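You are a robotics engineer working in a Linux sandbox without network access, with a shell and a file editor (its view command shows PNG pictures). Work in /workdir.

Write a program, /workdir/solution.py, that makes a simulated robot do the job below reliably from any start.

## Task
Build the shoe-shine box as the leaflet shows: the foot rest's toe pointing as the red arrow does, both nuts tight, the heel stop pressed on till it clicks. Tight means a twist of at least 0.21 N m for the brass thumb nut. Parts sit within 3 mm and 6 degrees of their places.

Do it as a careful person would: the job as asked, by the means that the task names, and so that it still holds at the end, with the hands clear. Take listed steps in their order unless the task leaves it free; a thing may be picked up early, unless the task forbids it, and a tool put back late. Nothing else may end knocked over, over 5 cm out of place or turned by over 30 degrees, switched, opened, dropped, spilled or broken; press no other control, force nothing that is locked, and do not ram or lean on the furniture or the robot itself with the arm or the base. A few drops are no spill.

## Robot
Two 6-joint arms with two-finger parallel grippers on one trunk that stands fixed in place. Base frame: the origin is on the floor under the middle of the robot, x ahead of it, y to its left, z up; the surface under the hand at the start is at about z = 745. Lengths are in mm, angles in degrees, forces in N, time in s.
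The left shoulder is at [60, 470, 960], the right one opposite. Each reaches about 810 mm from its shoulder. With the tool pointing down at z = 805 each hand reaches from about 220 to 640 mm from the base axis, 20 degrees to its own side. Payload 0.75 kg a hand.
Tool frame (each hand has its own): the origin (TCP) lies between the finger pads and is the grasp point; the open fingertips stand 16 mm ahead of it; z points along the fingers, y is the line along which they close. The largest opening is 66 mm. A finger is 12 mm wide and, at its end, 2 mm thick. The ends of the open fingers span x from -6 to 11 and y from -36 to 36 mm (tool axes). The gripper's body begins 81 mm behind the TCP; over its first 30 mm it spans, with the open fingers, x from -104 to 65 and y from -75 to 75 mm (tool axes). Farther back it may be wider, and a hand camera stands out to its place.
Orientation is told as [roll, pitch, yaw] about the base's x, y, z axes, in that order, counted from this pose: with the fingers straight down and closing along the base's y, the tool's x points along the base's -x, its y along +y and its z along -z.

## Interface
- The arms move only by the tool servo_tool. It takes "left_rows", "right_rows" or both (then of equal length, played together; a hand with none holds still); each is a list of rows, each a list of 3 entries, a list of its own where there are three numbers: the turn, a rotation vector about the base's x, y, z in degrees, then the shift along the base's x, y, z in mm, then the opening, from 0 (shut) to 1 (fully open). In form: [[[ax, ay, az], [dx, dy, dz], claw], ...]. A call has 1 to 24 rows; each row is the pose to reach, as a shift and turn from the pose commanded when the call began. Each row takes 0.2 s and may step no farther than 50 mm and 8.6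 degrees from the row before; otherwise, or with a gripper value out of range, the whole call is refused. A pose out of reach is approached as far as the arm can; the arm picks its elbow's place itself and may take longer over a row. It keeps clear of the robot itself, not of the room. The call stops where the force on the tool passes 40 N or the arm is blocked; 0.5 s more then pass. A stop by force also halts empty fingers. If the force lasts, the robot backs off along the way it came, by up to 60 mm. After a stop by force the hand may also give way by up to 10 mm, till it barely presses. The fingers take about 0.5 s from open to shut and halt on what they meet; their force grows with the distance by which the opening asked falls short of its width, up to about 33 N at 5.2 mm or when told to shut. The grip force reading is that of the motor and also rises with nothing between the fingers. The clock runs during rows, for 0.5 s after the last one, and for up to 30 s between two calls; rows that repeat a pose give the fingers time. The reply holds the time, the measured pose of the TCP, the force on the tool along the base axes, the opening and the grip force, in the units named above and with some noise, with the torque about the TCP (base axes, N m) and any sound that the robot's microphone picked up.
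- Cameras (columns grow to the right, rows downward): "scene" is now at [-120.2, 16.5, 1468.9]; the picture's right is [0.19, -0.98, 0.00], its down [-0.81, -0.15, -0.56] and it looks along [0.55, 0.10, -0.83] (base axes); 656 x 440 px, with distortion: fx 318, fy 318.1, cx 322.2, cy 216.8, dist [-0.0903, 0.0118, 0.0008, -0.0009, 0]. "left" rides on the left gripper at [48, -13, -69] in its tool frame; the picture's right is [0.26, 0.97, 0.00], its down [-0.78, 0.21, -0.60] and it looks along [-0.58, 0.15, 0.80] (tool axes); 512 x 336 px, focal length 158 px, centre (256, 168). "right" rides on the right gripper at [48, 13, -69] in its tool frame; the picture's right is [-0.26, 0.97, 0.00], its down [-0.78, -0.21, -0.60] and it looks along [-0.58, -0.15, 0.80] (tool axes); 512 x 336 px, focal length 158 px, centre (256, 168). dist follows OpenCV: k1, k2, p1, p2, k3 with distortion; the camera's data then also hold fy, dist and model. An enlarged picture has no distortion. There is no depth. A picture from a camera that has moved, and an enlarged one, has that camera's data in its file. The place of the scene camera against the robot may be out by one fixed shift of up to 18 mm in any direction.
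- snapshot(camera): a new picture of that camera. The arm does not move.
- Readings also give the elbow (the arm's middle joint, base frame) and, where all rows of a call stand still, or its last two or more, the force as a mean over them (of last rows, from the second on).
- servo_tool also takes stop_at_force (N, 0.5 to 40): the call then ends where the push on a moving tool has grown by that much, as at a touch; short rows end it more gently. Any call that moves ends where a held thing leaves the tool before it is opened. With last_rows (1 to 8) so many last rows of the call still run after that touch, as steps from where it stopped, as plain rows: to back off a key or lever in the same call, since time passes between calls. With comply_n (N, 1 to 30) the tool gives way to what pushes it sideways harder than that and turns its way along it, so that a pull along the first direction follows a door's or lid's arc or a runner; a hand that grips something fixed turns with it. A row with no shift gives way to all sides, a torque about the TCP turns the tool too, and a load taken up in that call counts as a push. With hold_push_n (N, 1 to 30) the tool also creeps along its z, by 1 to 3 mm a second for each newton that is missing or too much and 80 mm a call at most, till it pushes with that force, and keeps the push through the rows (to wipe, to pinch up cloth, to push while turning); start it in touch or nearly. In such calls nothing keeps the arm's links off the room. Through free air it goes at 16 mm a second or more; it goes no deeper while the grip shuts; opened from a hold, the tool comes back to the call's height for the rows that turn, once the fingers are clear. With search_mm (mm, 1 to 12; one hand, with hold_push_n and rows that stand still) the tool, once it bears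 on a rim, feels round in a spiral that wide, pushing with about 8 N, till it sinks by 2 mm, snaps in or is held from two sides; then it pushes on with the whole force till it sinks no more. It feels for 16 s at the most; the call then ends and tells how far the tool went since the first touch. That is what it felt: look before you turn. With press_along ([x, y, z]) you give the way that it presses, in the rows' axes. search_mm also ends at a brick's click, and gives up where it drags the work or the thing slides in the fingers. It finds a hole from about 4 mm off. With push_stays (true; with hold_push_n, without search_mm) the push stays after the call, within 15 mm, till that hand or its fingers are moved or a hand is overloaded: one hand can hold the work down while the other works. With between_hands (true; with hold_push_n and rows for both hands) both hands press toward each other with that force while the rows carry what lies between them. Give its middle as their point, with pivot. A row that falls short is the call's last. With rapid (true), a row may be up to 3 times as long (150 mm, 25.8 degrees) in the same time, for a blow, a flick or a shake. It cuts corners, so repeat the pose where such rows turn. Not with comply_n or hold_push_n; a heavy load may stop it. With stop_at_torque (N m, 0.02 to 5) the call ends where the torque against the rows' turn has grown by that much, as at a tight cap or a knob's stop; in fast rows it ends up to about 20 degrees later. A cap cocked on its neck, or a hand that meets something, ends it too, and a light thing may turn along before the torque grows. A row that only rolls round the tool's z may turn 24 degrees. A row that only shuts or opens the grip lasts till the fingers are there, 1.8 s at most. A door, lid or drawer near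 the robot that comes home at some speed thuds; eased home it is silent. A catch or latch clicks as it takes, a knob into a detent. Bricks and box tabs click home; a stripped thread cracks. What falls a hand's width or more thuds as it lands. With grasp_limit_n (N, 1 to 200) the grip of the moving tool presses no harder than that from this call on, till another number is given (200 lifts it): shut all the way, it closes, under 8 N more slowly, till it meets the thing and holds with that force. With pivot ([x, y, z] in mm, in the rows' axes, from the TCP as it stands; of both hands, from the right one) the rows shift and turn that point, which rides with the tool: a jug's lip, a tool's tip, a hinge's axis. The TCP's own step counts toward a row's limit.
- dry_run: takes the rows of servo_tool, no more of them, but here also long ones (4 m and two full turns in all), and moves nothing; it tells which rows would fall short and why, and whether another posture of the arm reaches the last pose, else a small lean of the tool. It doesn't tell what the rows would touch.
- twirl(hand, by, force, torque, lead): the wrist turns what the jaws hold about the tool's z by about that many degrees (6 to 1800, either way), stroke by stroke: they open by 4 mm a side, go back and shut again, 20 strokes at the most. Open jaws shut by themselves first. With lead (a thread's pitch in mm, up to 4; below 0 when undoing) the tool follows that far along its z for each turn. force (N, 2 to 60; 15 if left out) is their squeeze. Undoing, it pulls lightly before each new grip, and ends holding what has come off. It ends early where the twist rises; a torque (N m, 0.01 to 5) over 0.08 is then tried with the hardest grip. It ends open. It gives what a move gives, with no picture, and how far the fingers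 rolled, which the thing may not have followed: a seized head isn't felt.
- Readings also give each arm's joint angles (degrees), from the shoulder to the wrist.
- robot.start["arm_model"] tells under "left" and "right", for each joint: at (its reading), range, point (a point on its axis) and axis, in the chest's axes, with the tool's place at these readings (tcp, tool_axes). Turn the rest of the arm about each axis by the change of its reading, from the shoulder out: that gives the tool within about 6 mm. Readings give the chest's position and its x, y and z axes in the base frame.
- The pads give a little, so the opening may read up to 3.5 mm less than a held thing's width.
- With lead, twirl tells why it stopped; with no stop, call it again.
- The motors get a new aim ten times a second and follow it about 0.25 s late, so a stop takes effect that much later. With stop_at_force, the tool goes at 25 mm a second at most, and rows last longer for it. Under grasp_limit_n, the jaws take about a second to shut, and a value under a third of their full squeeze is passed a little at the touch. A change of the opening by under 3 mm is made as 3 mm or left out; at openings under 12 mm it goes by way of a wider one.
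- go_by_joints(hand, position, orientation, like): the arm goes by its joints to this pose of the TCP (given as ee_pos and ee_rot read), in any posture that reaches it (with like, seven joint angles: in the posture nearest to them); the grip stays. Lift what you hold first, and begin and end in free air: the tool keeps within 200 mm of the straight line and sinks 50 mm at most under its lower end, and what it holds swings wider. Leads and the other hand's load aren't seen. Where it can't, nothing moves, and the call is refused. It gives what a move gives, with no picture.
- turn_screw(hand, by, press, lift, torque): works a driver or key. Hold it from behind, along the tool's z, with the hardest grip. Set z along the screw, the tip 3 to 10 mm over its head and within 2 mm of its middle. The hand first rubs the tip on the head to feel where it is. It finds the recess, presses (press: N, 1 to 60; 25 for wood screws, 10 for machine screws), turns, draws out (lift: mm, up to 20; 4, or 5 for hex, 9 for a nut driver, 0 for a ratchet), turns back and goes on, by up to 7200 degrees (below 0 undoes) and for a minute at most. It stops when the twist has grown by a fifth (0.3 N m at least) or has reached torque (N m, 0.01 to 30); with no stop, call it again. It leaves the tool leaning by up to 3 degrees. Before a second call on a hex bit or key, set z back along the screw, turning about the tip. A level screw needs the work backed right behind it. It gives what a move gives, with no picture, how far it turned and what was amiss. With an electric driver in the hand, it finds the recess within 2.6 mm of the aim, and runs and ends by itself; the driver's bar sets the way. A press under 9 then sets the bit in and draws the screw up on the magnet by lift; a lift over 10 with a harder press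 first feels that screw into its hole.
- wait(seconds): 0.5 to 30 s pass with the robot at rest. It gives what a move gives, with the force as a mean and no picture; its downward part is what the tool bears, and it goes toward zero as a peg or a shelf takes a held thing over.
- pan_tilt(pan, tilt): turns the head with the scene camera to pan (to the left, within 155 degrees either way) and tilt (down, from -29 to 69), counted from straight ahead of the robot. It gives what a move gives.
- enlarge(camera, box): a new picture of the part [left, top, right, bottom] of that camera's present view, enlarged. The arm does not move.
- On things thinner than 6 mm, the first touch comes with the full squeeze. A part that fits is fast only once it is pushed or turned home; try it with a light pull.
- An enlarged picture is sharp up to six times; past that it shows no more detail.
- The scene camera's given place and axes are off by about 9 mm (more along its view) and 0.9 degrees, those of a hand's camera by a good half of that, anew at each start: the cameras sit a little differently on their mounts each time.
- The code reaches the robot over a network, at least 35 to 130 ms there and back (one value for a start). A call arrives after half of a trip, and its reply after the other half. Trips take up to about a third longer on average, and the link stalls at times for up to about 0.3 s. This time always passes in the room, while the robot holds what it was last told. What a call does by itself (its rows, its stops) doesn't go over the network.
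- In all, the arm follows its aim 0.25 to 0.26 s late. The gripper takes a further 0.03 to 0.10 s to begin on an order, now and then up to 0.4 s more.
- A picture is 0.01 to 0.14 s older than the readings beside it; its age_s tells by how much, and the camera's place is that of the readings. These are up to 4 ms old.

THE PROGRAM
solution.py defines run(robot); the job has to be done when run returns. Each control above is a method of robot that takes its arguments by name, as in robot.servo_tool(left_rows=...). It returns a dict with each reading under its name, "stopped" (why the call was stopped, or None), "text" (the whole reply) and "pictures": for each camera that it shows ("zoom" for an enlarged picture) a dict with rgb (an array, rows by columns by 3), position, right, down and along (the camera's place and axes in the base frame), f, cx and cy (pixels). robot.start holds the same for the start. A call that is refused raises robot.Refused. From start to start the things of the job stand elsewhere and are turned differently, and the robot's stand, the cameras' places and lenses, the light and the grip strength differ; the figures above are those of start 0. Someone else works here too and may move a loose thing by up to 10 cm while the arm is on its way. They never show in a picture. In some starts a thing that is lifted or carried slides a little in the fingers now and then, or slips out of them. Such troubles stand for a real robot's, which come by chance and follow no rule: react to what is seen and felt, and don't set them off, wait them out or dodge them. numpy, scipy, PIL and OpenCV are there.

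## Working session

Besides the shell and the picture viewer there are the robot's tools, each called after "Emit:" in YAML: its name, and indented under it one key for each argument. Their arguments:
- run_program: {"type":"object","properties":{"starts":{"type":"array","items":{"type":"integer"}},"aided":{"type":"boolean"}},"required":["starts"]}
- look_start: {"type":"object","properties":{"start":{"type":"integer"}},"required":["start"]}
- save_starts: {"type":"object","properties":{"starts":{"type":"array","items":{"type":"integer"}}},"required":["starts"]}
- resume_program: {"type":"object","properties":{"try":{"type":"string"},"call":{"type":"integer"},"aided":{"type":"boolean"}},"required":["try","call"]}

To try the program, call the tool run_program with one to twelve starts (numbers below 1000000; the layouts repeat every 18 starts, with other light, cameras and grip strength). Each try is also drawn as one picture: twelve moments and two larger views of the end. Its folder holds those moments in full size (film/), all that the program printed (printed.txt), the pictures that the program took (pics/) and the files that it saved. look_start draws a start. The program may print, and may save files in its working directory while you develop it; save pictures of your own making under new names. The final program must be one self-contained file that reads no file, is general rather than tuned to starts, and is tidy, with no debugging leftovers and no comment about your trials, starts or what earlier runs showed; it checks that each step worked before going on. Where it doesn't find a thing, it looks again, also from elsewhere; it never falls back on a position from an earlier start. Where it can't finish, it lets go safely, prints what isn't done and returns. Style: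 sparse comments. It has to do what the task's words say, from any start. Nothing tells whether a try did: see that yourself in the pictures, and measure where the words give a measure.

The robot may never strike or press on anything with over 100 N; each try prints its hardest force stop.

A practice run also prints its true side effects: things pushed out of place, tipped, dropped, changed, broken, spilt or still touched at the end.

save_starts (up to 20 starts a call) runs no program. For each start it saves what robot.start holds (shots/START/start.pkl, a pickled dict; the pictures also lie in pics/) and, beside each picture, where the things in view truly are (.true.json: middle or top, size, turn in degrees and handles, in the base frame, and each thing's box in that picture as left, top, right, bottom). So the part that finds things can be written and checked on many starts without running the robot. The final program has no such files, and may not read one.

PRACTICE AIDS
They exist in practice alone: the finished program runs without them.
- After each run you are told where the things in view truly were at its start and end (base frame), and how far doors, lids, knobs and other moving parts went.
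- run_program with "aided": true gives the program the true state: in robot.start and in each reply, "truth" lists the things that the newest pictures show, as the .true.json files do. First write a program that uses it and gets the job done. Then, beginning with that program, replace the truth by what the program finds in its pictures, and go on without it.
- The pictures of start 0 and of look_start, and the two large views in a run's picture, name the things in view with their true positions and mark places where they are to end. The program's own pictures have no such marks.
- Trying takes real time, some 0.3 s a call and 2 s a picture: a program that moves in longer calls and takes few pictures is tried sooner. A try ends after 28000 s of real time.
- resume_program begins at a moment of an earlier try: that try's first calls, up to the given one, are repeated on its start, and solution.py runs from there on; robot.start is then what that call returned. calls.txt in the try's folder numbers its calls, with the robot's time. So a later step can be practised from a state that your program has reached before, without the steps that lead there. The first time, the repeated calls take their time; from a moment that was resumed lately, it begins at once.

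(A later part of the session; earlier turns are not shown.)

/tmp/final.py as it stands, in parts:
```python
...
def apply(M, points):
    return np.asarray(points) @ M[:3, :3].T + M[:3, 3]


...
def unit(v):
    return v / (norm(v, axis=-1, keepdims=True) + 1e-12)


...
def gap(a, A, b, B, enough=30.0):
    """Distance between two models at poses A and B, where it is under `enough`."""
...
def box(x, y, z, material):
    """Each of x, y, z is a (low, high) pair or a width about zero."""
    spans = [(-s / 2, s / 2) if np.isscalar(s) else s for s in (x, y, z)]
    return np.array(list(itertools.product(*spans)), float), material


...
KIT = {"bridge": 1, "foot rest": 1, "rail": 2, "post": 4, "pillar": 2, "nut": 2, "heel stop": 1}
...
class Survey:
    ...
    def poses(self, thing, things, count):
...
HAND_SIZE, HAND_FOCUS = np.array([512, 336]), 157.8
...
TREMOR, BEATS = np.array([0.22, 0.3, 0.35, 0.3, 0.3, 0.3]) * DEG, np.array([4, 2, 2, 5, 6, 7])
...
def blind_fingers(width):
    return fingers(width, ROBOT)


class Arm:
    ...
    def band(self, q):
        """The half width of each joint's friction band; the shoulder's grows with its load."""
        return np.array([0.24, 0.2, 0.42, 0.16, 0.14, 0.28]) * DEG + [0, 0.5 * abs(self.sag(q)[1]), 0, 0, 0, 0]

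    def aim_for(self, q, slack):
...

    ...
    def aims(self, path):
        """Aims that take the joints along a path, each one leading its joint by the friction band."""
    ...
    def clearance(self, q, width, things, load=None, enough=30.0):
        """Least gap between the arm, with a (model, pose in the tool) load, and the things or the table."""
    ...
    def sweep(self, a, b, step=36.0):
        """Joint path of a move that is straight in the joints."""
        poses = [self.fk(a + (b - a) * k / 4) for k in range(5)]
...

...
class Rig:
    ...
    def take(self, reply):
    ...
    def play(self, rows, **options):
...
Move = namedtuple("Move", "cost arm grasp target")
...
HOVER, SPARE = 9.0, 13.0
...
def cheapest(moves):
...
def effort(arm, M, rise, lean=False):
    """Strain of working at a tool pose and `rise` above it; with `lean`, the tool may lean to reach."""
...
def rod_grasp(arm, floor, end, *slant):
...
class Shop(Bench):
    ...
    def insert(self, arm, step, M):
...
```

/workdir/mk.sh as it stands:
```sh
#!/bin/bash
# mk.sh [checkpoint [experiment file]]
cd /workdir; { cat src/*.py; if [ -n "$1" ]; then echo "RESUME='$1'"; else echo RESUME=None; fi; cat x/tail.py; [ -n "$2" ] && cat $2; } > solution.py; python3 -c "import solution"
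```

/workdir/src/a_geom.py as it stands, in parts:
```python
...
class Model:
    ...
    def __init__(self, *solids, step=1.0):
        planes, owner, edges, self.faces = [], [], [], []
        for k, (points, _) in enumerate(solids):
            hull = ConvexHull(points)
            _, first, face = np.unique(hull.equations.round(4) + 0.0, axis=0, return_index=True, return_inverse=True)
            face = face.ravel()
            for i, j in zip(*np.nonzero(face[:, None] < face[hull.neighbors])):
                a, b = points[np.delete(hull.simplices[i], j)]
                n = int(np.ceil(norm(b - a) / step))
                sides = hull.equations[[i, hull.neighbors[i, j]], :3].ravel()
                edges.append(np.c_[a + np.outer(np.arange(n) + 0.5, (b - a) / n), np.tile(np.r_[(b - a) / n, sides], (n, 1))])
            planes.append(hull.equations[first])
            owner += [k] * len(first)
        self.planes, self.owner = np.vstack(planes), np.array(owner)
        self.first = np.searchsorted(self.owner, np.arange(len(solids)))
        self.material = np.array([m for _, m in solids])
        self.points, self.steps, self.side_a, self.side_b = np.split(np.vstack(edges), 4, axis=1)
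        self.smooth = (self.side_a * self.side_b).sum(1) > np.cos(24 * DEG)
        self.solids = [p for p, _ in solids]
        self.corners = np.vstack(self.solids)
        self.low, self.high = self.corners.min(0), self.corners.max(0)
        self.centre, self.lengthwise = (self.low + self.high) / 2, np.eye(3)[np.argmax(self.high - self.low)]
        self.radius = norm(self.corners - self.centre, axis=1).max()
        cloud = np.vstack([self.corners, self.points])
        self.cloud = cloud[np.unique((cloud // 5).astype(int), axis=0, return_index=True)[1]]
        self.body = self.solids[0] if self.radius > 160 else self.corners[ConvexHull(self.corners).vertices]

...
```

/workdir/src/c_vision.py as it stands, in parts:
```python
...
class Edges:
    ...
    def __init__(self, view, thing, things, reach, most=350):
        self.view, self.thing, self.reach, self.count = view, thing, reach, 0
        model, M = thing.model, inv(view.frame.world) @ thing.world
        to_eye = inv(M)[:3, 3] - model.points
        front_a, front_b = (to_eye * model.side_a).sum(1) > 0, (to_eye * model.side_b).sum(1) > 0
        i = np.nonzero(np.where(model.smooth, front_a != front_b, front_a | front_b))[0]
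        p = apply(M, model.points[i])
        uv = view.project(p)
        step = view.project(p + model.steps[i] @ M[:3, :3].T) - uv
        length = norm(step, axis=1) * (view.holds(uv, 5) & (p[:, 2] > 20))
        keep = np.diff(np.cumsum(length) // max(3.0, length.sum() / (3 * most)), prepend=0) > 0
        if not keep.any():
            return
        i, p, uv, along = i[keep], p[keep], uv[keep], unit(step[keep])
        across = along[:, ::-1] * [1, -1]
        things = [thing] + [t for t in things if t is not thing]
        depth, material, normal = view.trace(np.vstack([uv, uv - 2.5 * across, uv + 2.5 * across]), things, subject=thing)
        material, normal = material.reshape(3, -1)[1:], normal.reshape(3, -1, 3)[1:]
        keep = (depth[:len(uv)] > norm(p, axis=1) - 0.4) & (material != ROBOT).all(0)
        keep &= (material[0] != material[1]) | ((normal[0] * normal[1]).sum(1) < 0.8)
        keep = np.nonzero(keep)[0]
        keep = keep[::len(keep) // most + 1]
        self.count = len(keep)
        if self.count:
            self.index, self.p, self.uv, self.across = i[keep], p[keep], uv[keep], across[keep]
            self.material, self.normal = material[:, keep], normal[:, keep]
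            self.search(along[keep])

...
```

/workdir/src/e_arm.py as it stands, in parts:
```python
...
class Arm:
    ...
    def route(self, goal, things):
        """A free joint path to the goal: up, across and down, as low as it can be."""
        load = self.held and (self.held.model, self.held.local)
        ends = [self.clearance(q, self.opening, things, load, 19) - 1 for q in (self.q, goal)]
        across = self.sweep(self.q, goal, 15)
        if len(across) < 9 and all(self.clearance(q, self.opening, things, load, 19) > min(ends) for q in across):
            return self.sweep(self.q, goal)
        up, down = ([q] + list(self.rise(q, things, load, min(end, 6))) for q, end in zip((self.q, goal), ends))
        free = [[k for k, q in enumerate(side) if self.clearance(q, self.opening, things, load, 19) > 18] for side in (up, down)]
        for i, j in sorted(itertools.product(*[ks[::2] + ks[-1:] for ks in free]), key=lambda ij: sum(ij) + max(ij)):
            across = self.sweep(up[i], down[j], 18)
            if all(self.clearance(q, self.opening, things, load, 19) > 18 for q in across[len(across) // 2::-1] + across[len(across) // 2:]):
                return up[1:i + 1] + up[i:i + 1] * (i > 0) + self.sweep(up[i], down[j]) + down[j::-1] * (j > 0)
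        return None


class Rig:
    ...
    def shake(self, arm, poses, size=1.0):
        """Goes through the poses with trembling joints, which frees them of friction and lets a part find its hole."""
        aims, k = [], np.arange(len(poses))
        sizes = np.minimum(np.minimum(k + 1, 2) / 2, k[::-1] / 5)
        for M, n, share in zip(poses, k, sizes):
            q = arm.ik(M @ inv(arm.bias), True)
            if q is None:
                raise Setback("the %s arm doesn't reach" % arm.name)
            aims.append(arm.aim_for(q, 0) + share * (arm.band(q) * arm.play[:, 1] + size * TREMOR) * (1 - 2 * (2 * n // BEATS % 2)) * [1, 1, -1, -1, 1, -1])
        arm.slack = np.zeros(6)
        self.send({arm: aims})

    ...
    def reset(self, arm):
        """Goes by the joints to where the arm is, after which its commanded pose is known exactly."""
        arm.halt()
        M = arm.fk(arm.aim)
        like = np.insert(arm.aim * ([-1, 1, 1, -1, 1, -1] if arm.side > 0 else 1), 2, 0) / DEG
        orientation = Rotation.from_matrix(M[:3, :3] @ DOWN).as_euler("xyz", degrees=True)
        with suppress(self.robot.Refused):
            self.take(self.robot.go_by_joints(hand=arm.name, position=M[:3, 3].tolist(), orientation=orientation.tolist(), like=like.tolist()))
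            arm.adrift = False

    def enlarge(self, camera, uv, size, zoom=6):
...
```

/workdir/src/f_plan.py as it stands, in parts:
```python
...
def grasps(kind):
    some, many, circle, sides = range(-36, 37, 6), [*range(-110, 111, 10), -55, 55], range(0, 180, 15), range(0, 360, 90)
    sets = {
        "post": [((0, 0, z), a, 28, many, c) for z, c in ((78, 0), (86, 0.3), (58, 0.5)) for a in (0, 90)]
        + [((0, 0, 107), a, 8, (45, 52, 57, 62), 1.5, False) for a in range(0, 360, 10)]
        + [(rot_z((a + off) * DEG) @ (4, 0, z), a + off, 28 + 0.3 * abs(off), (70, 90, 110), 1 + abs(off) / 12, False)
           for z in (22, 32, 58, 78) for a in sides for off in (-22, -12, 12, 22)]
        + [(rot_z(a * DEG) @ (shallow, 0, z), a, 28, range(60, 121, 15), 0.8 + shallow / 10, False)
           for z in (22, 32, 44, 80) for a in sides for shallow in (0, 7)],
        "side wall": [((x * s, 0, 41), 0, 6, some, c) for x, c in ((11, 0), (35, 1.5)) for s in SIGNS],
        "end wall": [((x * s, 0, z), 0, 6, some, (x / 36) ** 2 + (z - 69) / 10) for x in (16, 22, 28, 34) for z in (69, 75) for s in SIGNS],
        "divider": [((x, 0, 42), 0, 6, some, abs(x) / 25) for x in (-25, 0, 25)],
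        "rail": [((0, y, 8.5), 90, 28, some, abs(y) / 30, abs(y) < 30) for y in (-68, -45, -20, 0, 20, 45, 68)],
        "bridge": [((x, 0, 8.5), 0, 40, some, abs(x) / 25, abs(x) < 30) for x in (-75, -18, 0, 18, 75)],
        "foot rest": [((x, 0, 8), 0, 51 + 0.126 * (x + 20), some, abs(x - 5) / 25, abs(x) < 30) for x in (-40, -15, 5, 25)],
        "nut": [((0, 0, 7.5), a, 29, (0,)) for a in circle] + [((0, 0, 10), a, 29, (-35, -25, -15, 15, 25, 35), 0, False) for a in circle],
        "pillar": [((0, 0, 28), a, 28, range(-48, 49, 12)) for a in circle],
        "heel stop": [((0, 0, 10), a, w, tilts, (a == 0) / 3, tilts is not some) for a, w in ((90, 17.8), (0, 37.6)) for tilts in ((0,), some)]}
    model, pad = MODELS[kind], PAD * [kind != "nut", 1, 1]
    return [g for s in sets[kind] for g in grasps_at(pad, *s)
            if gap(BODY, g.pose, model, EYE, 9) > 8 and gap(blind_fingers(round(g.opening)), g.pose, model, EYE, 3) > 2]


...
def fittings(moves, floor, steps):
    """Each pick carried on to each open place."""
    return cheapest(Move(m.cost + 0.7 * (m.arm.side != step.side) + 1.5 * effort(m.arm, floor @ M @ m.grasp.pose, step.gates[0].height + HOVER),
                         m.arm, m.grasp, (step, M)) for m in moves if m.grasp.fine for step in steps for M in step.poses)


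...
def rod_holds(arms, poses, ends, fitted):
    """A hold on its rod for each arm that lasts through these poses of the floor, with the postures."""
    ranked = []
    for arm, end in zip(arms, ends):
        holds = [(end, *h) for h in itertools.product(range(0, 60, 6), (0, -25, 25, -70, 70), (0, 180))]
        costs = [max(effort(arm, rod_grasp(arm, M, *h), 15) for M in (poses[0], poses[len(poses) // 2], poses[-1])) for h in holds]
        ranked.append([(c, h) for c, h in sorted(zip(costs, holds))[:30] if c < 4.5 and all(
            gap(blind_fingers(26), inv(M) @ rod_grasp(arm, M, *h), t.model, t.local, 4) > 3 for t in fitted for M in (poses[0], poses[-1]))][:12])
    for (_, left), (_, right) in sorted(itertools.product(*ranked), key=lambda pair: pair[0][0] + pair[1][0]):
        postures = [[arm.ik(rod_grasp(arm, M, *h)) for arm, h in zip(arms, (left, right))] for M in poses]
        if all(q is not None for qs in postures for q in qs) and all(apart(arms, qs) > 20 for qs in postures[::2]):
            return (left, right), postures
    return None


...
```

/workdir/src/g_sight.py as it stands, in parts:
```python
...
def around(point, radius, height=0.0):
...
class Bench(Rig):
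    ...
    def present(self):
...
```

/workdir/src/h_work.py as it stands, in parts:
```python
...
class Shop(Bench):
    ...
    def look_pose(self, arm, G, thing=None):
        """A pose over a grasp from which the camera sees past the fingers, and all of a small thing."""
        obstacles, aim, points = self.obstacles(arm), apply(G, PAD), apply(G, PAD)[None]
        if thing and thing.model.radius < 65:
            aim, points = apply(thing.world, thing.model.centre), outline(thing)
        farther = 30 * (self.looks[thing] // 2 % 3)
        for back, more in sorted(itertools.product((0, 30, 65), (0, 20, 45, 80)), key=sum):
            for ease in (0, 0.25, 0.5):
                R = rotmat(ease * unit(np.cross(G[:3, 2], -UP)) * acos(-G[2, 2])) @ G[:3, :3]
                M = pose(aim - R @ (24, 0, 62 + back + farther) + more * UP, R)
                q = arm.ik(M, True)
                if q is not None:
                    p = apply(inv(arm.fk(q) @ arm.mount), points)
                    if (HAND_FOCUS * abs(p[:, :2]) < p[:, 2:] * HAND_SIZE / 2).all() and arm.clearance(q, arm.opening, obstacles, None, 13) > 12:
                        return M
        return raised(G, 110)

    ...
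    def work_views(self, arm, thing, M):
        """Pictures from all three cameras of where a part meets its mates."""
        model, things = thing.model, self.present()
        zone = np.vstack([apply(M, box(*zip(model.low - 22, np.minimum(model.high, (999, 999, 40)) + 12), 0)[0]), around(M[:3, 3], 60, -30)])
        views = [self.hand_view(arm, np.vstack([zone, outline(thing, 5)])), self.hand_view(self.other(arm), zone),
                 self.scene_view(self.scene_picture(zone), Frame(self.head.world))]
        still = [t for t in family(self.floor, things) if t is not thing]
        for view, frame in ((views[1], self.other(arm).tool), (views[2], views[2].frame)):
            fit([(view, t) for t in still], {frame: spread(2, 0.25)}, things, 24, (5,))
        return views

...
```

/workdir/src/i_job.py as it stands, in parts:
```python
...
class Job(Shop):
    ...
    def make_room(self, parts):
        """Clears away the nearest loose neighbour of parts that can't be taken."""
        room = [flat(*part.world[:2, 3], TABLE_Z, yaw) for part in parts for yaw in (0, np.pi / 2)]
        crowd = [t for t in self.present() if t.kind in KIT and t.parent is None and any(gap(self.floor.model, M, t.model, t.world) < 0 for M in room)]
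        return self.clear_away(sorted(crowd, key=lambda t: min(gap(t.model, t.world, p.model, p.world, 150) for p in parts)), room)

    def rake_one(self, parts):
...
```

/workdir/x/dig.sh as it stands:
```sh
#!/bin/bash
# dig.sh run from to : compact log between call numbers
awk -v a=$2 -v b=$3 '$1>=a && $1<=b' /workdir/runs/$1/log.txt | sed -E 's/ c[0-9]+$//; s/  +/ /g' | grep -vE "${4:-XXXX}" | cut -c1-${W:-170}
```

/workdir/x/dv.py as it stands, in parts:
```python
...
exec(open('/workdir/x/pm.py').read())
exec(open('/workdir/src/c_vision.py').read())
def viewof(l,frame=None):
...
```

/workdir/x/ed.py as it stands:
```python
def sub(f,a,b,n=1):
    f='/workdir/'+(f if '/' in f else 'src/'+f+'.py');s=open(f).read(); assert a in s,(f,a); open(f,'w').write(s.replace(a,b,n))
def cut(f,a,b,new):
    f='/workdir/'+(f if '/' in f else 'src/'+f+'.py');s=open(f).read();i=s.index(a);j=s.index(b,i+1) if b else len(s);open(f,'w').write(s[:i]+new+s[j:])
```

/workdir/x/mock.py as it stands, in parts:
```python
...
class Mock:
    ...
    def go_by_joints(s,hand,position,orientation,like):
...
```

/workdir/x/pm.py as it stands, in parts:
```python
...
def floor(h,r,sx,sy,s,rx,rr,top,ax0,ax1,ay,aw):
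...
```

```bash
cd /workdir; export OMP_NUM_THREADS=1 OPENBLAS_NUM_THREADS=1; grep -n "\.faces\|\.index\b" x/mock.py x/tail.py | head -3; cp -r src x/src_036; python3 - <<'E'
import sys; sys.path.insert(0,'x')
from ed import *
sub('a_geom', "planes, owner, edges, self.faces = [], [], [], []", "planes, owner, edges = [], [], []")
sub('c_vision', "self.index, self.p, self.uv, self.across = i[keep], p[keep], uv[keep], across[keep]", "self.p, self.uv, self.across = p[keep], uv[keep], across[keep]")
sub('c_vision', "i, p, uv, along = i[keep], p[keep], uv[keep], unit(step[keep])", "p, uv, along = p[keep], uv[keep], unit(step[keep])")
sub('e_arm', """            across = self.sweep(up[i], down[j], 18)
            if all(self.clearance(q, self.opening, things, load, 19) > 18 for q in across[len(across) // 2::-1] + across[len(across) // 2:]):
""", """            across = self.sweep(up[i], down[j], 18)
            middle = len(across) // 2
            if all(self.clearance(q, self.opening, things, load, 19) > 18 for q in across[middle::-1] + across[middle:]):
""")
sub('e_arm', """            aims.append(arm.aim_for(q, 0) + share * (arm.band(q) * arm.play[:, 1] + size * TREMOR) * (1 - 2 * (2 * n // BEATS % 2)) * [1, 1, -1, -1, 1, -1])
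""", """            signs = (1 - 2 * (2 * n // BEATS % 2)) * [1, 1, -1, -1, 1, -1]
            aims.append(arm.aim_for(q, 0) + share * (arm.band(q) * arm.play[:, 1] + size * TREMOR) * signs)
""")
sub('e_arm', """            self.take(self.robot.go_by_joints(hand=arm.name, position=M[:3, 3].tolist(), orientation=orientation.tolist(), like=like.tolist()))
""", """            self.take(self.robot.go_by_joints(hand=arm.name, position=M[:3, 3].tolist(),
                                              orientation=orientation.tolist(), like=like.tolist()))
""")
sub('f_plan', """        "heel stop": [((0, 0, 10), a, w, tilts, (a == 0) / 3, tilts is not some) for a, w in ((90, 17.8), (0, 37.6)) for tilts in ((0,), some)]}
""", """        "heel stop": [((0, 0, 10), a, w, tilts, (a == 0) / 3, tilts is not some)
                      for a, w in ((90, 17.8), (0, 37.6)) for tilts in ((0,), some)]}
""")
sub('f_plan', """    return cheapest(Move(m.cost + 0.7 * (m.arm.side != step.side) + 1.5 * effort(m.arm, floor @ M @ m.grasp.pose, step.gates[0].height + HOVER),
                         m.arm, m.grasp, (step, M)) for m in moves if m.grasp.fine for step in steps for M in step.poses)
""", """    def fitting(m, step, M):
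        strain = effort(m.arm, floor @ M @ m.grasp.pose, step.gates[0].height + HOVER)
        return Move(m.cost + 0.7 * (m.arm.side != step.side) + 1.5 * strain, m.arm, m.grasp, (step, M))

    return cheapest(fitting(m, step, M) for m in moves if m.grasp.fine for step in steps for M in step.poses)
""")
sub('f_plan', """            gap(blind_fingers(26), inv(M) @ rod_grasp(arm, M, *h), t.model, t.local, 4) > 3 for t in fitted for M in (poses[0], poses[-1]))][:12])
""", """            gap(blind_fingers(26), inv(M) @ rod_grasp(arm, M, *h), t.model, t.local, 4) > 3
            for t in fitted for M in (poses[0], poses[-1]))][:12])
""")
sub('h_work', """                    if (HAND_FOCUS * abs(p[:, :2]) < p[:, 2:] * HAND_SIZE / 2).all() and arm.clearance(q, arm.opening, obstacles, None, 13) > 12:
""", """                    in_view = (HAND_FOCUS * abs(p[:, :2]) < p[:, 2:] * HAND_SIZE / 2).all()
                    if in_view and arm.clearance(q, arm.opening, obstacles, None, 13) > 12:
""")
sub('h_work', """        zone = np.vstack([apply(M, box(*zip(model.low - 22, np.minimum(model.high, (999, 999, 40)) + 12), 0)[0]), around(M[:3, 3], 60, -30)])
""", """        foot = box(*zip(model.low - 22, np.minimum(model.high, (999, 999, 40)) + 12), 0)[0]
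        zone = np.vstack([apply(M, foot), around(M[:3, 3], 60, -30)])
""")
sub('i_job', """        crowd = [t for t in self.present() if t.kind in KIT and t.parent is None and any(gap(self.floor.model, M, t.model, t.world) < 0 for M in room)]
""", """        crowd = [t for t in self.present() if t.kind in KIT and t.parent is None
                 and any(gap(self.floor.model, M, t.model, t.world) < 0 for M in room)]
""")
E
./mk.sh; diff -r src x/src_036 | grep -c '^<'; cd /tmp; (timeout 570 python3 /workdir/x/mock.py 16 > /tmp/m16.txt 2>&1 &); (timeout 570 python3 /workdir/x/mock.py 17 > /tmp/m17.txt 2>&1 &); cd /workdir; python3 x/summ.py 036_start2029 036_start2030 036_start2031| fold -w 200; grep -h "twist_home" -A12 runs/036_start20{26,29,30,31}/log.txt | grep -E "twist_home|roll|->" | cut -c1-75 | awk '/twist_home/{printf "\n%s: ",$1} /roll/{printf "%s ",$6} /->/{printf "%s", $0}'
```

```text
24
036_start2029 put|put|carry|129:Lpost 2|170:Lpost 2|204:Lpost 1|put|256:Lpost 4|300:Lside 1|329:Lside 1|{356 PRINT Setback: stopped in row 7 (left hand): the held thing left t}|382:Lend 1|413:Lend 2|4
46:Ldivi 2 1 2|<divider [-0.8 2.5 -0.2 3.4 0.1 -0.2] 0.45>|put|carry|541:Rrail 2 5 1|606:Rrail 2 5 1|670:Rbrid 1 2|710:Rnut 2|put|put|861:Rnut 1|987:Rpill 1|1015:Rpill 1|1044:Rfoot|{1045 PRINT Setback
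: stopped in row 3 (right hand): the held thing left}|1069:Rfoot 2|1107:Rheel|{1169 SOUND heard: snap}|{1176 PRINT The box is built.}

036_start2030 {63 lose post(455.3 174.2 766.0 y56.2 t0.0) t130 c37}|{63 PRINT Setback: the post is not where it was}|put|carry|133:Lpost 1|165:Lpost 1|put|219:Lpost 2|put|276:Lpost 1|305:Lside 2|339:L
side 1|369:Lend 1|397:Lend 1|429:Ldivi 1 1 2|put|carry|515:Rrail 1 2 1|560:Rrail 1 1 1|602:Rbrid 1 1|636:Rnut 1|761:Rnut 1|869:Rpill 1|898:Rpill 2|933:Rfoot 1|961:Rheel|{1007 SOUND heard: snap}|{1014 
PRINT The box is built.}

036_start2031 put|carry|carry|carry|155:Lpost 1|186:Lpost 1|216:Lpost 2|put|275:Lpost 2|310:Lside 1|338:Lside 2|371:Lend 1|400:Lend 2|437:Ldivi 2 1 2|put|put|carry|{548 PRINT Setback: the fingers miss
ed the rail}|567:Rrail 2 1 1|615:Rrail 1 1 1|<rail [-0.8 -0.1 2.0 0.3 0.2 0.0] 0.64>|659:Rbrid 1 1|693:Rnut 1|804:Rnut 1|913:Rpill 2|946:Rpill 2|979:Rfoot 1|1008:Rheel|{1096 SOUND heard: snap}|{1103 P
RINT The box is built.}


1303: 0.19 0.22 0.24 0.24 0.27 0.31 0.33 0.32 0.38 0.38 1313    -> True
1412: 0.20 0.24 0.28 0.32 0.30 0.31 0.34 0.28 0.21 0.31 0.37 0.40 
803: 0.20 0.30 0.29 0.34 0.31 0.41  809    -> True 815    -> True
948: 0.10 0.15 0.16 0.19 0.20 0.18 0.23 0.29 0.30 0.32 0.31 0.33 
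970: 0.38 0.34 0.28  973    -> True 980    -> True 980   -> True
716: 0.18 0.20 0.17 0.13 0.21 0.22 0.22 0.25 0.30 0.32 0.35 0.33 
739: 0.34 0.28 0.33 0.08 0.18 0.23 0.26 0.40 0.41  748    -> True
845: 0.09 0.23 0.18 0.24 0.24 0.32 0.29 0.36 0.34 0.41  855    -> True
781: 0.26 0.34 0.21 0.15 0.14 0.29 0.29 0.35 0.37  790    -> True
890: 0.17 0.22 0.26 0.28 0.32 0.32 0.30 0.35 0.37 0.42  900    -> True
```

```bash
for i in $(seq 56); do pgrep -f mock.py >/dev/null || break; sleep 10; done; tail -n 8 /tmp/m16.txt /tmp/m17.txt; nproc
```

```text
==> /tmp/m16.txt <==
The box is built.
placed 18 of 18
mock 16 in box: 18 454s

==> /tmp/m17.txt <==
The box is built.
placed 18 of 18
mock 17 in box: 18 460s
2
```

Emit:
run_program:
  starts: [2032,2033,2042,2049]

```text
start 2032: the program ran to its end; ended at 2053 s after 1154 calls; force stops 0; side effects: none; picture: runs/037_start2032/film.png
truly, at the start (base frame, mm): shine box floor middle [417.0, 99.0, 817.0], turned -21.0 degrees; grooved corner post middle [718.0, 514.0, 800.0], turned 70.0 degrees; grooved corner post middle [635.0, 197.0, 800.0], turned 53.0 degrees; grooved corner post middle [465.0, 353.0, 806.0], turned -107.0 degrees; grooved corner post middle [567.0, 609.0, 759.0], turned 178.0 degrees; notched side wall middle [414.0, 466.0, 778.0], turned -110.0 degrees; tall end wall middle [502.0, 434.0, 792.0], turned -110.0 degrees; notched side wall middle [458.0, 450.0, 778.0], turned -110.0 degrees; tall end wall middle [547.0, 418.0, 792.0], turned -110.0 degrees; eared divider middle [370.0, 482.0, 778.0], turned -110.0 degrees; cross rail middle [649.0, -358.0, 752.0], turned -87.0 degrees; turned pillar middle [320.0, -154.0, 767.0], turned -152.0 degrees; cross rail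 middle [567.0, -440.0, 752.0], turned 107.0 degrees; turned pillar middle [345.0, -301.0, 767.0], turned 110.0 degrees; long bridge bar middle [675.0, -114.0, 757.0], turned -4.0 degrees; sole-shaped foot rest middle [493.0, -216.0, 756.0], turned -14.0 degrees
truly, at the end (base frame, mm): shine box floor middle [298.0, -106.0, 817.0], turned -91.0 degrees; grooved corner post middle [233.0, 6.0, 807.0], turned 89.0 degrees; grooved corner post middle [365.0, 5.0, 807.0], turned -1.0 degrees; grooved corner post middle [230.0, -217.0, 807.0], turned 180.0 degrees; notched side wall middle [224.0, -106.0, 793.0], turned 89.0 degrees; notched side wall middle [372.0, -107.0, 793.0], turned 89.0 degrees; tall end wall middle [297.0, -225.0, 807.0], turned -1.0 degrees; eared divider middle [297.0, -106.0, 793.0], turned 180.0 degrees; cross rail middle [299.0, 5.0, 858.0], turned -90.0 degrees; turned pillar middle [298.0, -61.0, 901.0], turned -152.0 degrees; cross rail middle [297.0, -218.0, 858.0], turned 89.0 degrees; turned pillar middle [298.0, -151.0, 901.0], turned -157.0 degrees; long bridge bar middle [298.0, -106.0, 877.0], turned 89.0 degrees; sole-shaped foot rest middle [298.0, -109.0, 924.0], turned -90.0 degrees; brass thumb nut middle [296.0, -218.0, 887.0], turned 48.0 degrees; brass thumb nut middle [299.0, 6.0, 887.0], turned -103.0 degrees
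Setback: stopped in row 6 (right hand): the held thing left the tool; the commanded pose is now the measured one
The box is built.
placed 18 of 18

start 2033: the program ran to its end; ended at 1899 s after 1039 calls; force stops 0; side effects: none; picture: runs/037_start2033/film.png
truly, at the start (base frame, mm): shine box floor middle [429.0, 31.0, 817.0], turned -145.0 degrees; grooved corner post middle [613.0, 572.0, 800.0], turned -69.0 degrees; grooved corner post middle [664.0, 173.0, 800.0], turned -13.0 degrees; grooved corner post middle [517.0, 289.0, 806.0], turned -57.0 degrees; grooved corner post middle [691.0, 399.0, 800.0], turned -60.0 degrees; notched side wall middle [396.0, 368.0, 778.0], turned -78.0 degrees; tall end wall middle [488.0, 387.0, 792.0], turned -78.0 degrees; notched side wall middle [442.0, 377.0, 778.0], turned -78.0 degrees; tall end wall middle [534.0, 396.0, 792.0], turned -78.0 degrees; eared divider middle [350.0, 358.0, 778.0], turned -78.0 degrees; cross rail middle [717.0, -275.0, 752.0], turned -118.0 degrees; turned pillar middle [384.0, -425.0, 767.0], turned -19.0 degrees; cross rail middle [504.0, -367.0, 752.0], turned -71.0 degrees; turned pillar middle [373.0, -250.0, 767.0], turned 94.0 degrees; long bridge bar middle [466.0, -179.0, 757.0], turned 0.0 degrees; sole-shaped foot rest middle [508.0, -273.0, 756.0], turned 1.0 degrees
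truly, at the end (base frame, mm): shine box floor middle [299.0, -104.0, 817.0], turned -90.0 degrees; grooved corner post middle [233.0, -215.0, 807.0], turned -180.0 degrees; grooved corner post middle [365.0, -216.0, 807.0], turned -91.0 degrees; grooved corner post middle [366.0, 8.0, 807.0], turned 1.0 degrees; grooved corner post middle [234.0, 8.0, 807.0], turned 90.0 degrees; notched side wall middle [226.0, -104.0, 793.0], turned -90.0 degrees; tall end wall middle [300.0, 15.0, 807.0], turned 0.0 degrees; notched side wall middle [374.0, -104.0, 793.0], turned -90.0 degrees; tall end wall middle [299.0, -222.0, 807.0], turned 180.0 degrees; eared divider middle [299.0, -105.0, 793.0], turned 0.0 degrees; cross rail middle [300.0, 9.0, 858.0], turned -90.0 degrees; turned pillar middle [299.0, -149.0, 901.0], turned 44.0 degrees; cross rail middle [300.0, -215.0, 858.0], turned -90.0 degrees; turned pillar middle [299.0, -58.0, 901.0], turned 126.0 degrees; long bridge bar middle [299.0, -104.0, 877.0], turned 90.0 degrees; sole-shaped foot rest middle [298.0, -106.0, 924.0], turned -90.0 degrees
The box is built.
placed 18 of 18

start 2042: the program ran to its end; ended at 1797 s after 1032 calls; force stops 0; side effects: none; picture: runs/037_start2042/film.png
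truly, at the start (base frame, mm): shine box floor middle [474.0, 61.0, 817.0], turned 155.0 degrees; grooved corner post middle [394.0, 430.0, 800.0], turned 159.0 degrees; grooved corner post middle [799.0, 473.0, 800.0], turned -156.0 degrees; grooved corner post middle [683.0, 144.0, 800.0], turned -59.0 degrees; grooved corner post middle [577.0, 249.0, 800.0], turned 103.0 degrees; notched side wall middle [513.0, 416.0, 778.0], turned -92.0 degrees; tall end wall middle [607.0, 413.0, 792.0], turned -92.0 degrees; notched side wall middle [560.0, 414.0, 778.0], turned -92.0 degrees; tall end wall middle [654.0, 411.0, 792.0], turned -92.0 degrees; eared divider middle [466.0, 418.0, 778.0], turned -92.0 degrees; cross rail middle [714.0, -310.0, 752.0], turned -101.0 degrees; turned pillar middle [495.0, -450.0, 767.0], turned -175.0 degrees; cross rail middle [712.0, -403.0, 752.0], turned 97.0 degrees; turned pillar middle [368.0, -192.0, 767.0], turned -163.0 degrees; long bridge bar middle [620.0, -120.0, 757.0], turned 0.0 degrees; sole-shaped foot rest middle [685.0, -209.0, 756.0], turned 11.0 degrees
truly, at the end (base frame, mm): shine box floor middle [287.0, -114.0, 817.0], turned 88.0 degrees; grooved corner post middle [218.0, -223.0, 807.0], turned 178.0 degrees; grooved corner post middle [350.0, -227.0, 807.0], turned -92.0 degrees; grooved corner post middle [356.0, -3.0, 807.0], turned -1.0 degrees; grooved corner post middle [224.0, 0.0, 807.0], turned 88.0 degrees; notched side wall middle [213.0, -111.0, 793.0], turned -92.0 degrees; tall end wall middle [290.0, 5.0, 807.0], turned -2.0 degrees; notched side wall middle [361.0, -115.0, 793.0], turned -92.0 degrees; tall end wall middle [284.0, -232.0, 807.0], turned -2.0 degrees; eared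 divider middle [288.0, -113.0, 793.0], turned -2.0 degrees; cross rail middle [290.0, -2.0, 858.0], turned 88.0 degrees; turned pillar middle [288.0, -68.0, 901.0], turned -117.0 degrees; cross rail middle [284.0, -226.0, 858.0], turned 88.0 degrees; turned pillar middle [286.0, -158.0, 901.0], turned -134.0 degrees; long bridge bar middle [286.0, -113.0, 877.0], turned -92.0 degrees; sole-shaped foot rest middle [287.0, -110.0, 924.0], turned 89.0 degrees
Setback: the fingers missed the rail
The box is built.
placed 18 of 18

start 2049: the program ran to its end; ended at 751 s after 443 calls; force stops 0; side effects: none; picture: runs/037_start2049/film.png
truly, at the start (base frame, mm): shine box floor middle [558.0, -9.0, 817.0], turned 169.0 degrees; grooved corner post middle [542.0, 530.0, 800.0], turned 76.0 degrees; grooved corner post middle [805.0, 368.0, 800.0], turned -125.0 degrees; grooved corner post middle [354.0, 166.0, 800.0], turned 36.0 degrees; grooved corner post middle [610.0, 530.0, 800.0], turned -170.0 degrees; notched side wall middle [471.0, 335.0, 778.0], turned -88.0 degrees; tall end wall middle [565.0, 339.0, 792.0], turned -88.0 degrees; notched side wall middle [518.0, 337.0, 778.0], turned -88.0 degrees; tall end wall middle [612.0, 341.0, 792.0], turned -88.0 degrees; eared divider middle [424.0, 333.0, 778.0], turned -88.0 degrees; cross rail middle [617.0, -345.0, 752.0], turned -88.0 degrees; turned pillar middle [483.0, -303.0, 767.0], turned -37.0 degrees; cross rail middle [573.0, -394.0, 752.0], turned 89.0 degrees; turned pillar middle [571.0, -483.0, 767.0], turned 104.0 degrees; long bridge bar middle [546.0, -175.0, 757.0], turned -3.0 degrees; sole-shaped foot rest middle [689.0, -256.0, 756.0], turned 3.0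 degrees
truly, at the end (base frame, mm): shine box floor middle [297.0, 113.0, 817.0], turned 90.0 degrees; grooved corner post middle [362.0, 0.0, 807.0], turned -91.0 degrees; grooved corner post middle [230.0, 2.0, 807.0], turned 180.0 degrees; grooved corner post middle [364.0, 225.0, 807.0], turned -1.0 degrees; grooved corner post middle [232.0, 226.0, 807.0], turned 89.0 degrees; notched side wall middle [223.0, 114.0, 793.0], turned -90.0 degrees; tall end wall middle [565.0, 339.0, 792.0], turned -88.0 degrees; notched side wall middle [373.0, 92.0, 840.0], turned -90.0 degrees; tall end wall middle [612.0, 341.0, 792.0], turned -88.0 degrees; eared divider middle [424.0, 333.0, 778.0], turned -88.0 degrees; cross rail middle [617.0, -345.0, 752.0], turned -88.0 degrees; turned pillar middle [483.0, -303.0, 767.0], turned -37.0 degrees; cross rail middle [573.0, -394.0, 752.0], turned 89.0 degrees; turned pillar middle [571.0, -483.0, 767.0], turned 104.0 degrees; long bridge bar middle [546.0, -175.0, 757.0], turned -3.0 degrees; sole-shaped foot rest middle [689.0, -256.0, 756.0], turned 3.0 degrees
Setback: stopped in row 13 (left hand): the held thing left the tool; the commanded pose is now the measured one
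Setback: the side wall is not where it was
Setback: the side wall is not where it was
Setback: the side wall is not where it was
Setback: the side wall is not where it was
Setback: the side wall is not where it was
Setback: the side wall is not where it was
Setback: the side wall is not where it was
Setback: the side wall is not where it was
Not done: side wall (1), end wall (2), divider (1), rail (2), bridge (1), nut (2), pillar (2), foot rest (1), heel stop (1)
placed 5 of 18
```

```bash
cd /workdir; W=220 x/dig.sh 037_start2049 318 400 "CK|-> (True|False)|fit#[0-9]+ (brid|foot|rail|pill|nut|heel|rack:0.[67])" | head -80
```

```text
 318 inspect L side wall(523.6 335.5 752.5 y92.6 t0.0) t516
 319 fit#194 rack:0.37/333 side:0.40/241 end :0.81/194 end :0.75/260 | T[0.0 -0.0 0.1 -0.1 -0.0 -0.0] rack[0.0 -0.1 0.0 -0.0 0.0 0.1] side[0.4 -0.6 0.0 -0.6 -0.0 -0.3]
 319 pick L side wall(523.4 335.8 753.0 y92.3 t0.3) g(-15.0 -0.0 53.0 y0.0 t0.0) t516
 321 mv miss [-0.65 -0.41 -0.14] [0.19 0.3 0. ] F [1. 0.7 1.4] w 17.8
 325 fit#195 side:0.44/291 | side[2.9 0.5 1.4 -2.2 -0.9 0.8]
 325 fit#196 side:0.42/237 | side[-0.9 -0.2 -11.7 -0.7 2.1 0.3]
 325 fit#197 side:0.45/223 | side[-1.8 -0.3 -14.1 -0.5 2.1 0.3]
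 325 insert L side wall (0.0 -73.5 21.0 y0.0 t0.0) t523
 326 STOPPED servo_tool stopped in row 13 (left hand): the held thing left the tool; the commanded pose is now the measured one
 326 PRINT Setback: stopped in row 13 (left hand): the held thing left the tool; the commanded pose is now the measured one
 326 recover t527
 327 trace_slip L t528
 327 let_go L t528
 330 resurvey t532
 330 park L t532
 332 reset L t539
 333 park R t540
 341 fit#198 floo:0.68/322 side:0.79/293 post:0.61/252 post:0.74/149 post:0.58/146 post:0.70/192 | floo[-0.3 1.5 0.2 0.0 0.1 -0.0]
 341 fit#199 rack:0.58/279 divi:0.84/172 end :0.62/71 end :0.47/142 | rack[-3.4 -2.3 0.7 0.1 -0.0 -0.0]
 341 search t547
 341 approach L side wall(449.7 67.5 745.0 y115.9 t0.0) g(-15.0 -0.0 53.0 y0.0 t0.0) t547
 343 inspect L side wall(449.7 67.5 745.0 y115.9 t0.0) t559
 344 fit#209 side:0.00/183 | T[-0.0 0.6 -0.1 -0.0 -0.0 -0.0] side[0.0 2.2 -0.0 -0.0 -0.0 -2.1]
 345 approach R side wall(280.1 -178.8 745.0 y74.9 t0.0) g(8.5 0.0 53.4 y0.0 t30.0) t559
 347 inspect R side wall(280.1 -178.8 745.0 y74.9 t0.0) t568
 348 fit#210 side:0.00/183 | T[0.0 -0.1 -0.0 0.0 0.0 0.0] side[0.0 0.6 0.0 -0.0 -0.0 1.1]
 349 lose side wall(280.1 -178.8 745.0 y74.9 t0.0) t568
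 349 PRINT Setback: the side wall is not where it was
 349 recover t568
 349 resurvey t568
 349 park L t568
 351 park R t577
 359 fit#211 floo:0.68/323 side:0.78/293 post:0.59/252 post:0.75/149 post:0.58/146 post:0.72/192 | floo[-0.3 1.5 0.2 0.0 0.1 -0.0]
 359 fit#212 rack:0.58/278 divi:0.85/172 end :0.63/71 end :0.49/142 | rack[-3.3 -2.3 0.5 0.1 -0.0 -0.0]
 359 search t584
 359 approach L side wall(449.1 68.7 745.0 y115.9 t0.0) g(-15.0 -0.0 53.0 y0.0 t0.0) t584
 361 inspect L side wall(449.1 68.7 745.0 y115.9 t0.0) t596
 362 fit#222 side:0.00/206 | T[-0.0 0.3 -0.0 -0.0 -0.0 -0.0] side[0.0 1.3 -0.0 -0.0 -0.0 -2.1]
 363 lose side wall(449.1 68.7 745.0 y115.9 t0.0) t596
 363 PRINT Setback: the side wall is not where it was
 363 recover t596
 363 resurvey t596
 363 park L t596
 365 park R t606
 371 fit#223 floo:0.67/322 side:0.78/293 post:0.61/252 post:0.74/149 post:0.57/147 post:0.70/191 | floo[-0.3 1.5 0.2 0.0 0.1 -0.0]
 371 fit#224 rack:0.58/278 divi:0.85/172 end :0.63/71 end :0.41/142 | rack[-3.4 -2.3 0.6 0.1 -0.0 -0.0]
 371 search t606
 371 approach L side wall(463.8 38.1 745.1 y115.9 t0.0) g(7.0 -0.0 53.0 y0.0 t0.0) t606
 373 inspect L side wall(463.8 38.1 745.1 y115.9 t0.0) t618
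 374 fit#234 side:0.00/301 | T[-0.0 0.2 -0.0 -0.0 -0.0 -0.0] side[-0.0 1.0 -0.0 0.0 -0.0 -1.5]
 375 lose side wall(463.8 38.1 745.1 y115.9 t0.0) t618
 375 PRINT Setback: the side wall is not where it was
 375 recover t618
 375 resurvey t618
 375 park L t618
 377 park R t627
 383 fit#235 floo:0.67/323 side:0.78/293 post:0.59/250 post:0.75/148 post:0.56/147 post:0.71/192 | floo[-0.3 1.5 0.2 0.0 0.1 -0.0]
 383 fit#236 rack:0.58/279 divi:0.84/172 end :0.63/71 end :0.50/142 | rack[-3.3 -2.3 0.6 0.1 -0.0 -0.0]
 383 search t627
 383 approach L side wall(449.0 68.8 745.0 y115.9 t0.0) g(-15.0 -0.0 53.0 y0.0 t0.0) t627
 385 inspect L side wall(449.0 68.8 745.0 y115.9 t0.0) t639
 386 fit#246 side:0.00/235 | T[-0.0 0.1 -0.0 0.0 -0.0 -0.0] side[0.1 0.4 -0.0 -0.0 -0.0 -2.6]
 387 lose side wall(449.0 68.8 745.0 y115.9 t0.0) t639
 387 PRINT Setback: the side wall is not where it was
 387 recover t639
 387 resurvey t639
 387 park L t639
 389 park R t648
 395 fit#247 floo:0.67/322 side:0.78/293 post:0.60/252 post:0.75/148 post:0.58/146 post:0.69/192 | floo[-0.3 1.5 0.2 0.0 0.1 -0.0]
 395 fit#248 rack:0.58/278 divi:0.85/172 end :0.64/71 end :0.40/142 | rack[-3.4 -2.3 0.5 0.1 -0.0 -0.0]
 395 search t648
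 395 approach L side wall(463.7 38.2 745.1 y115.9 t0.0) g(7.0 -0.0 53.0 y0.0 t0.0) t648
 397 inspect L side wall(463.7 38.2 745.1 y115.9 t0.0) t660
 398 fit#258 side:0.00/211 | T[-0.0 0.5 -0.0 -0.1 -0.0 -0.0] side[0.0 1.9 -0.0 -0.0 -0.0 -3.0]
 399 lose side wall(463.7 38.2 745.1 y115.9 t0.0) t660
 399 PRINT Setback: the side wall is not where it was
 399 recover t660
 399 resurvey t660
 399 park L t660
```

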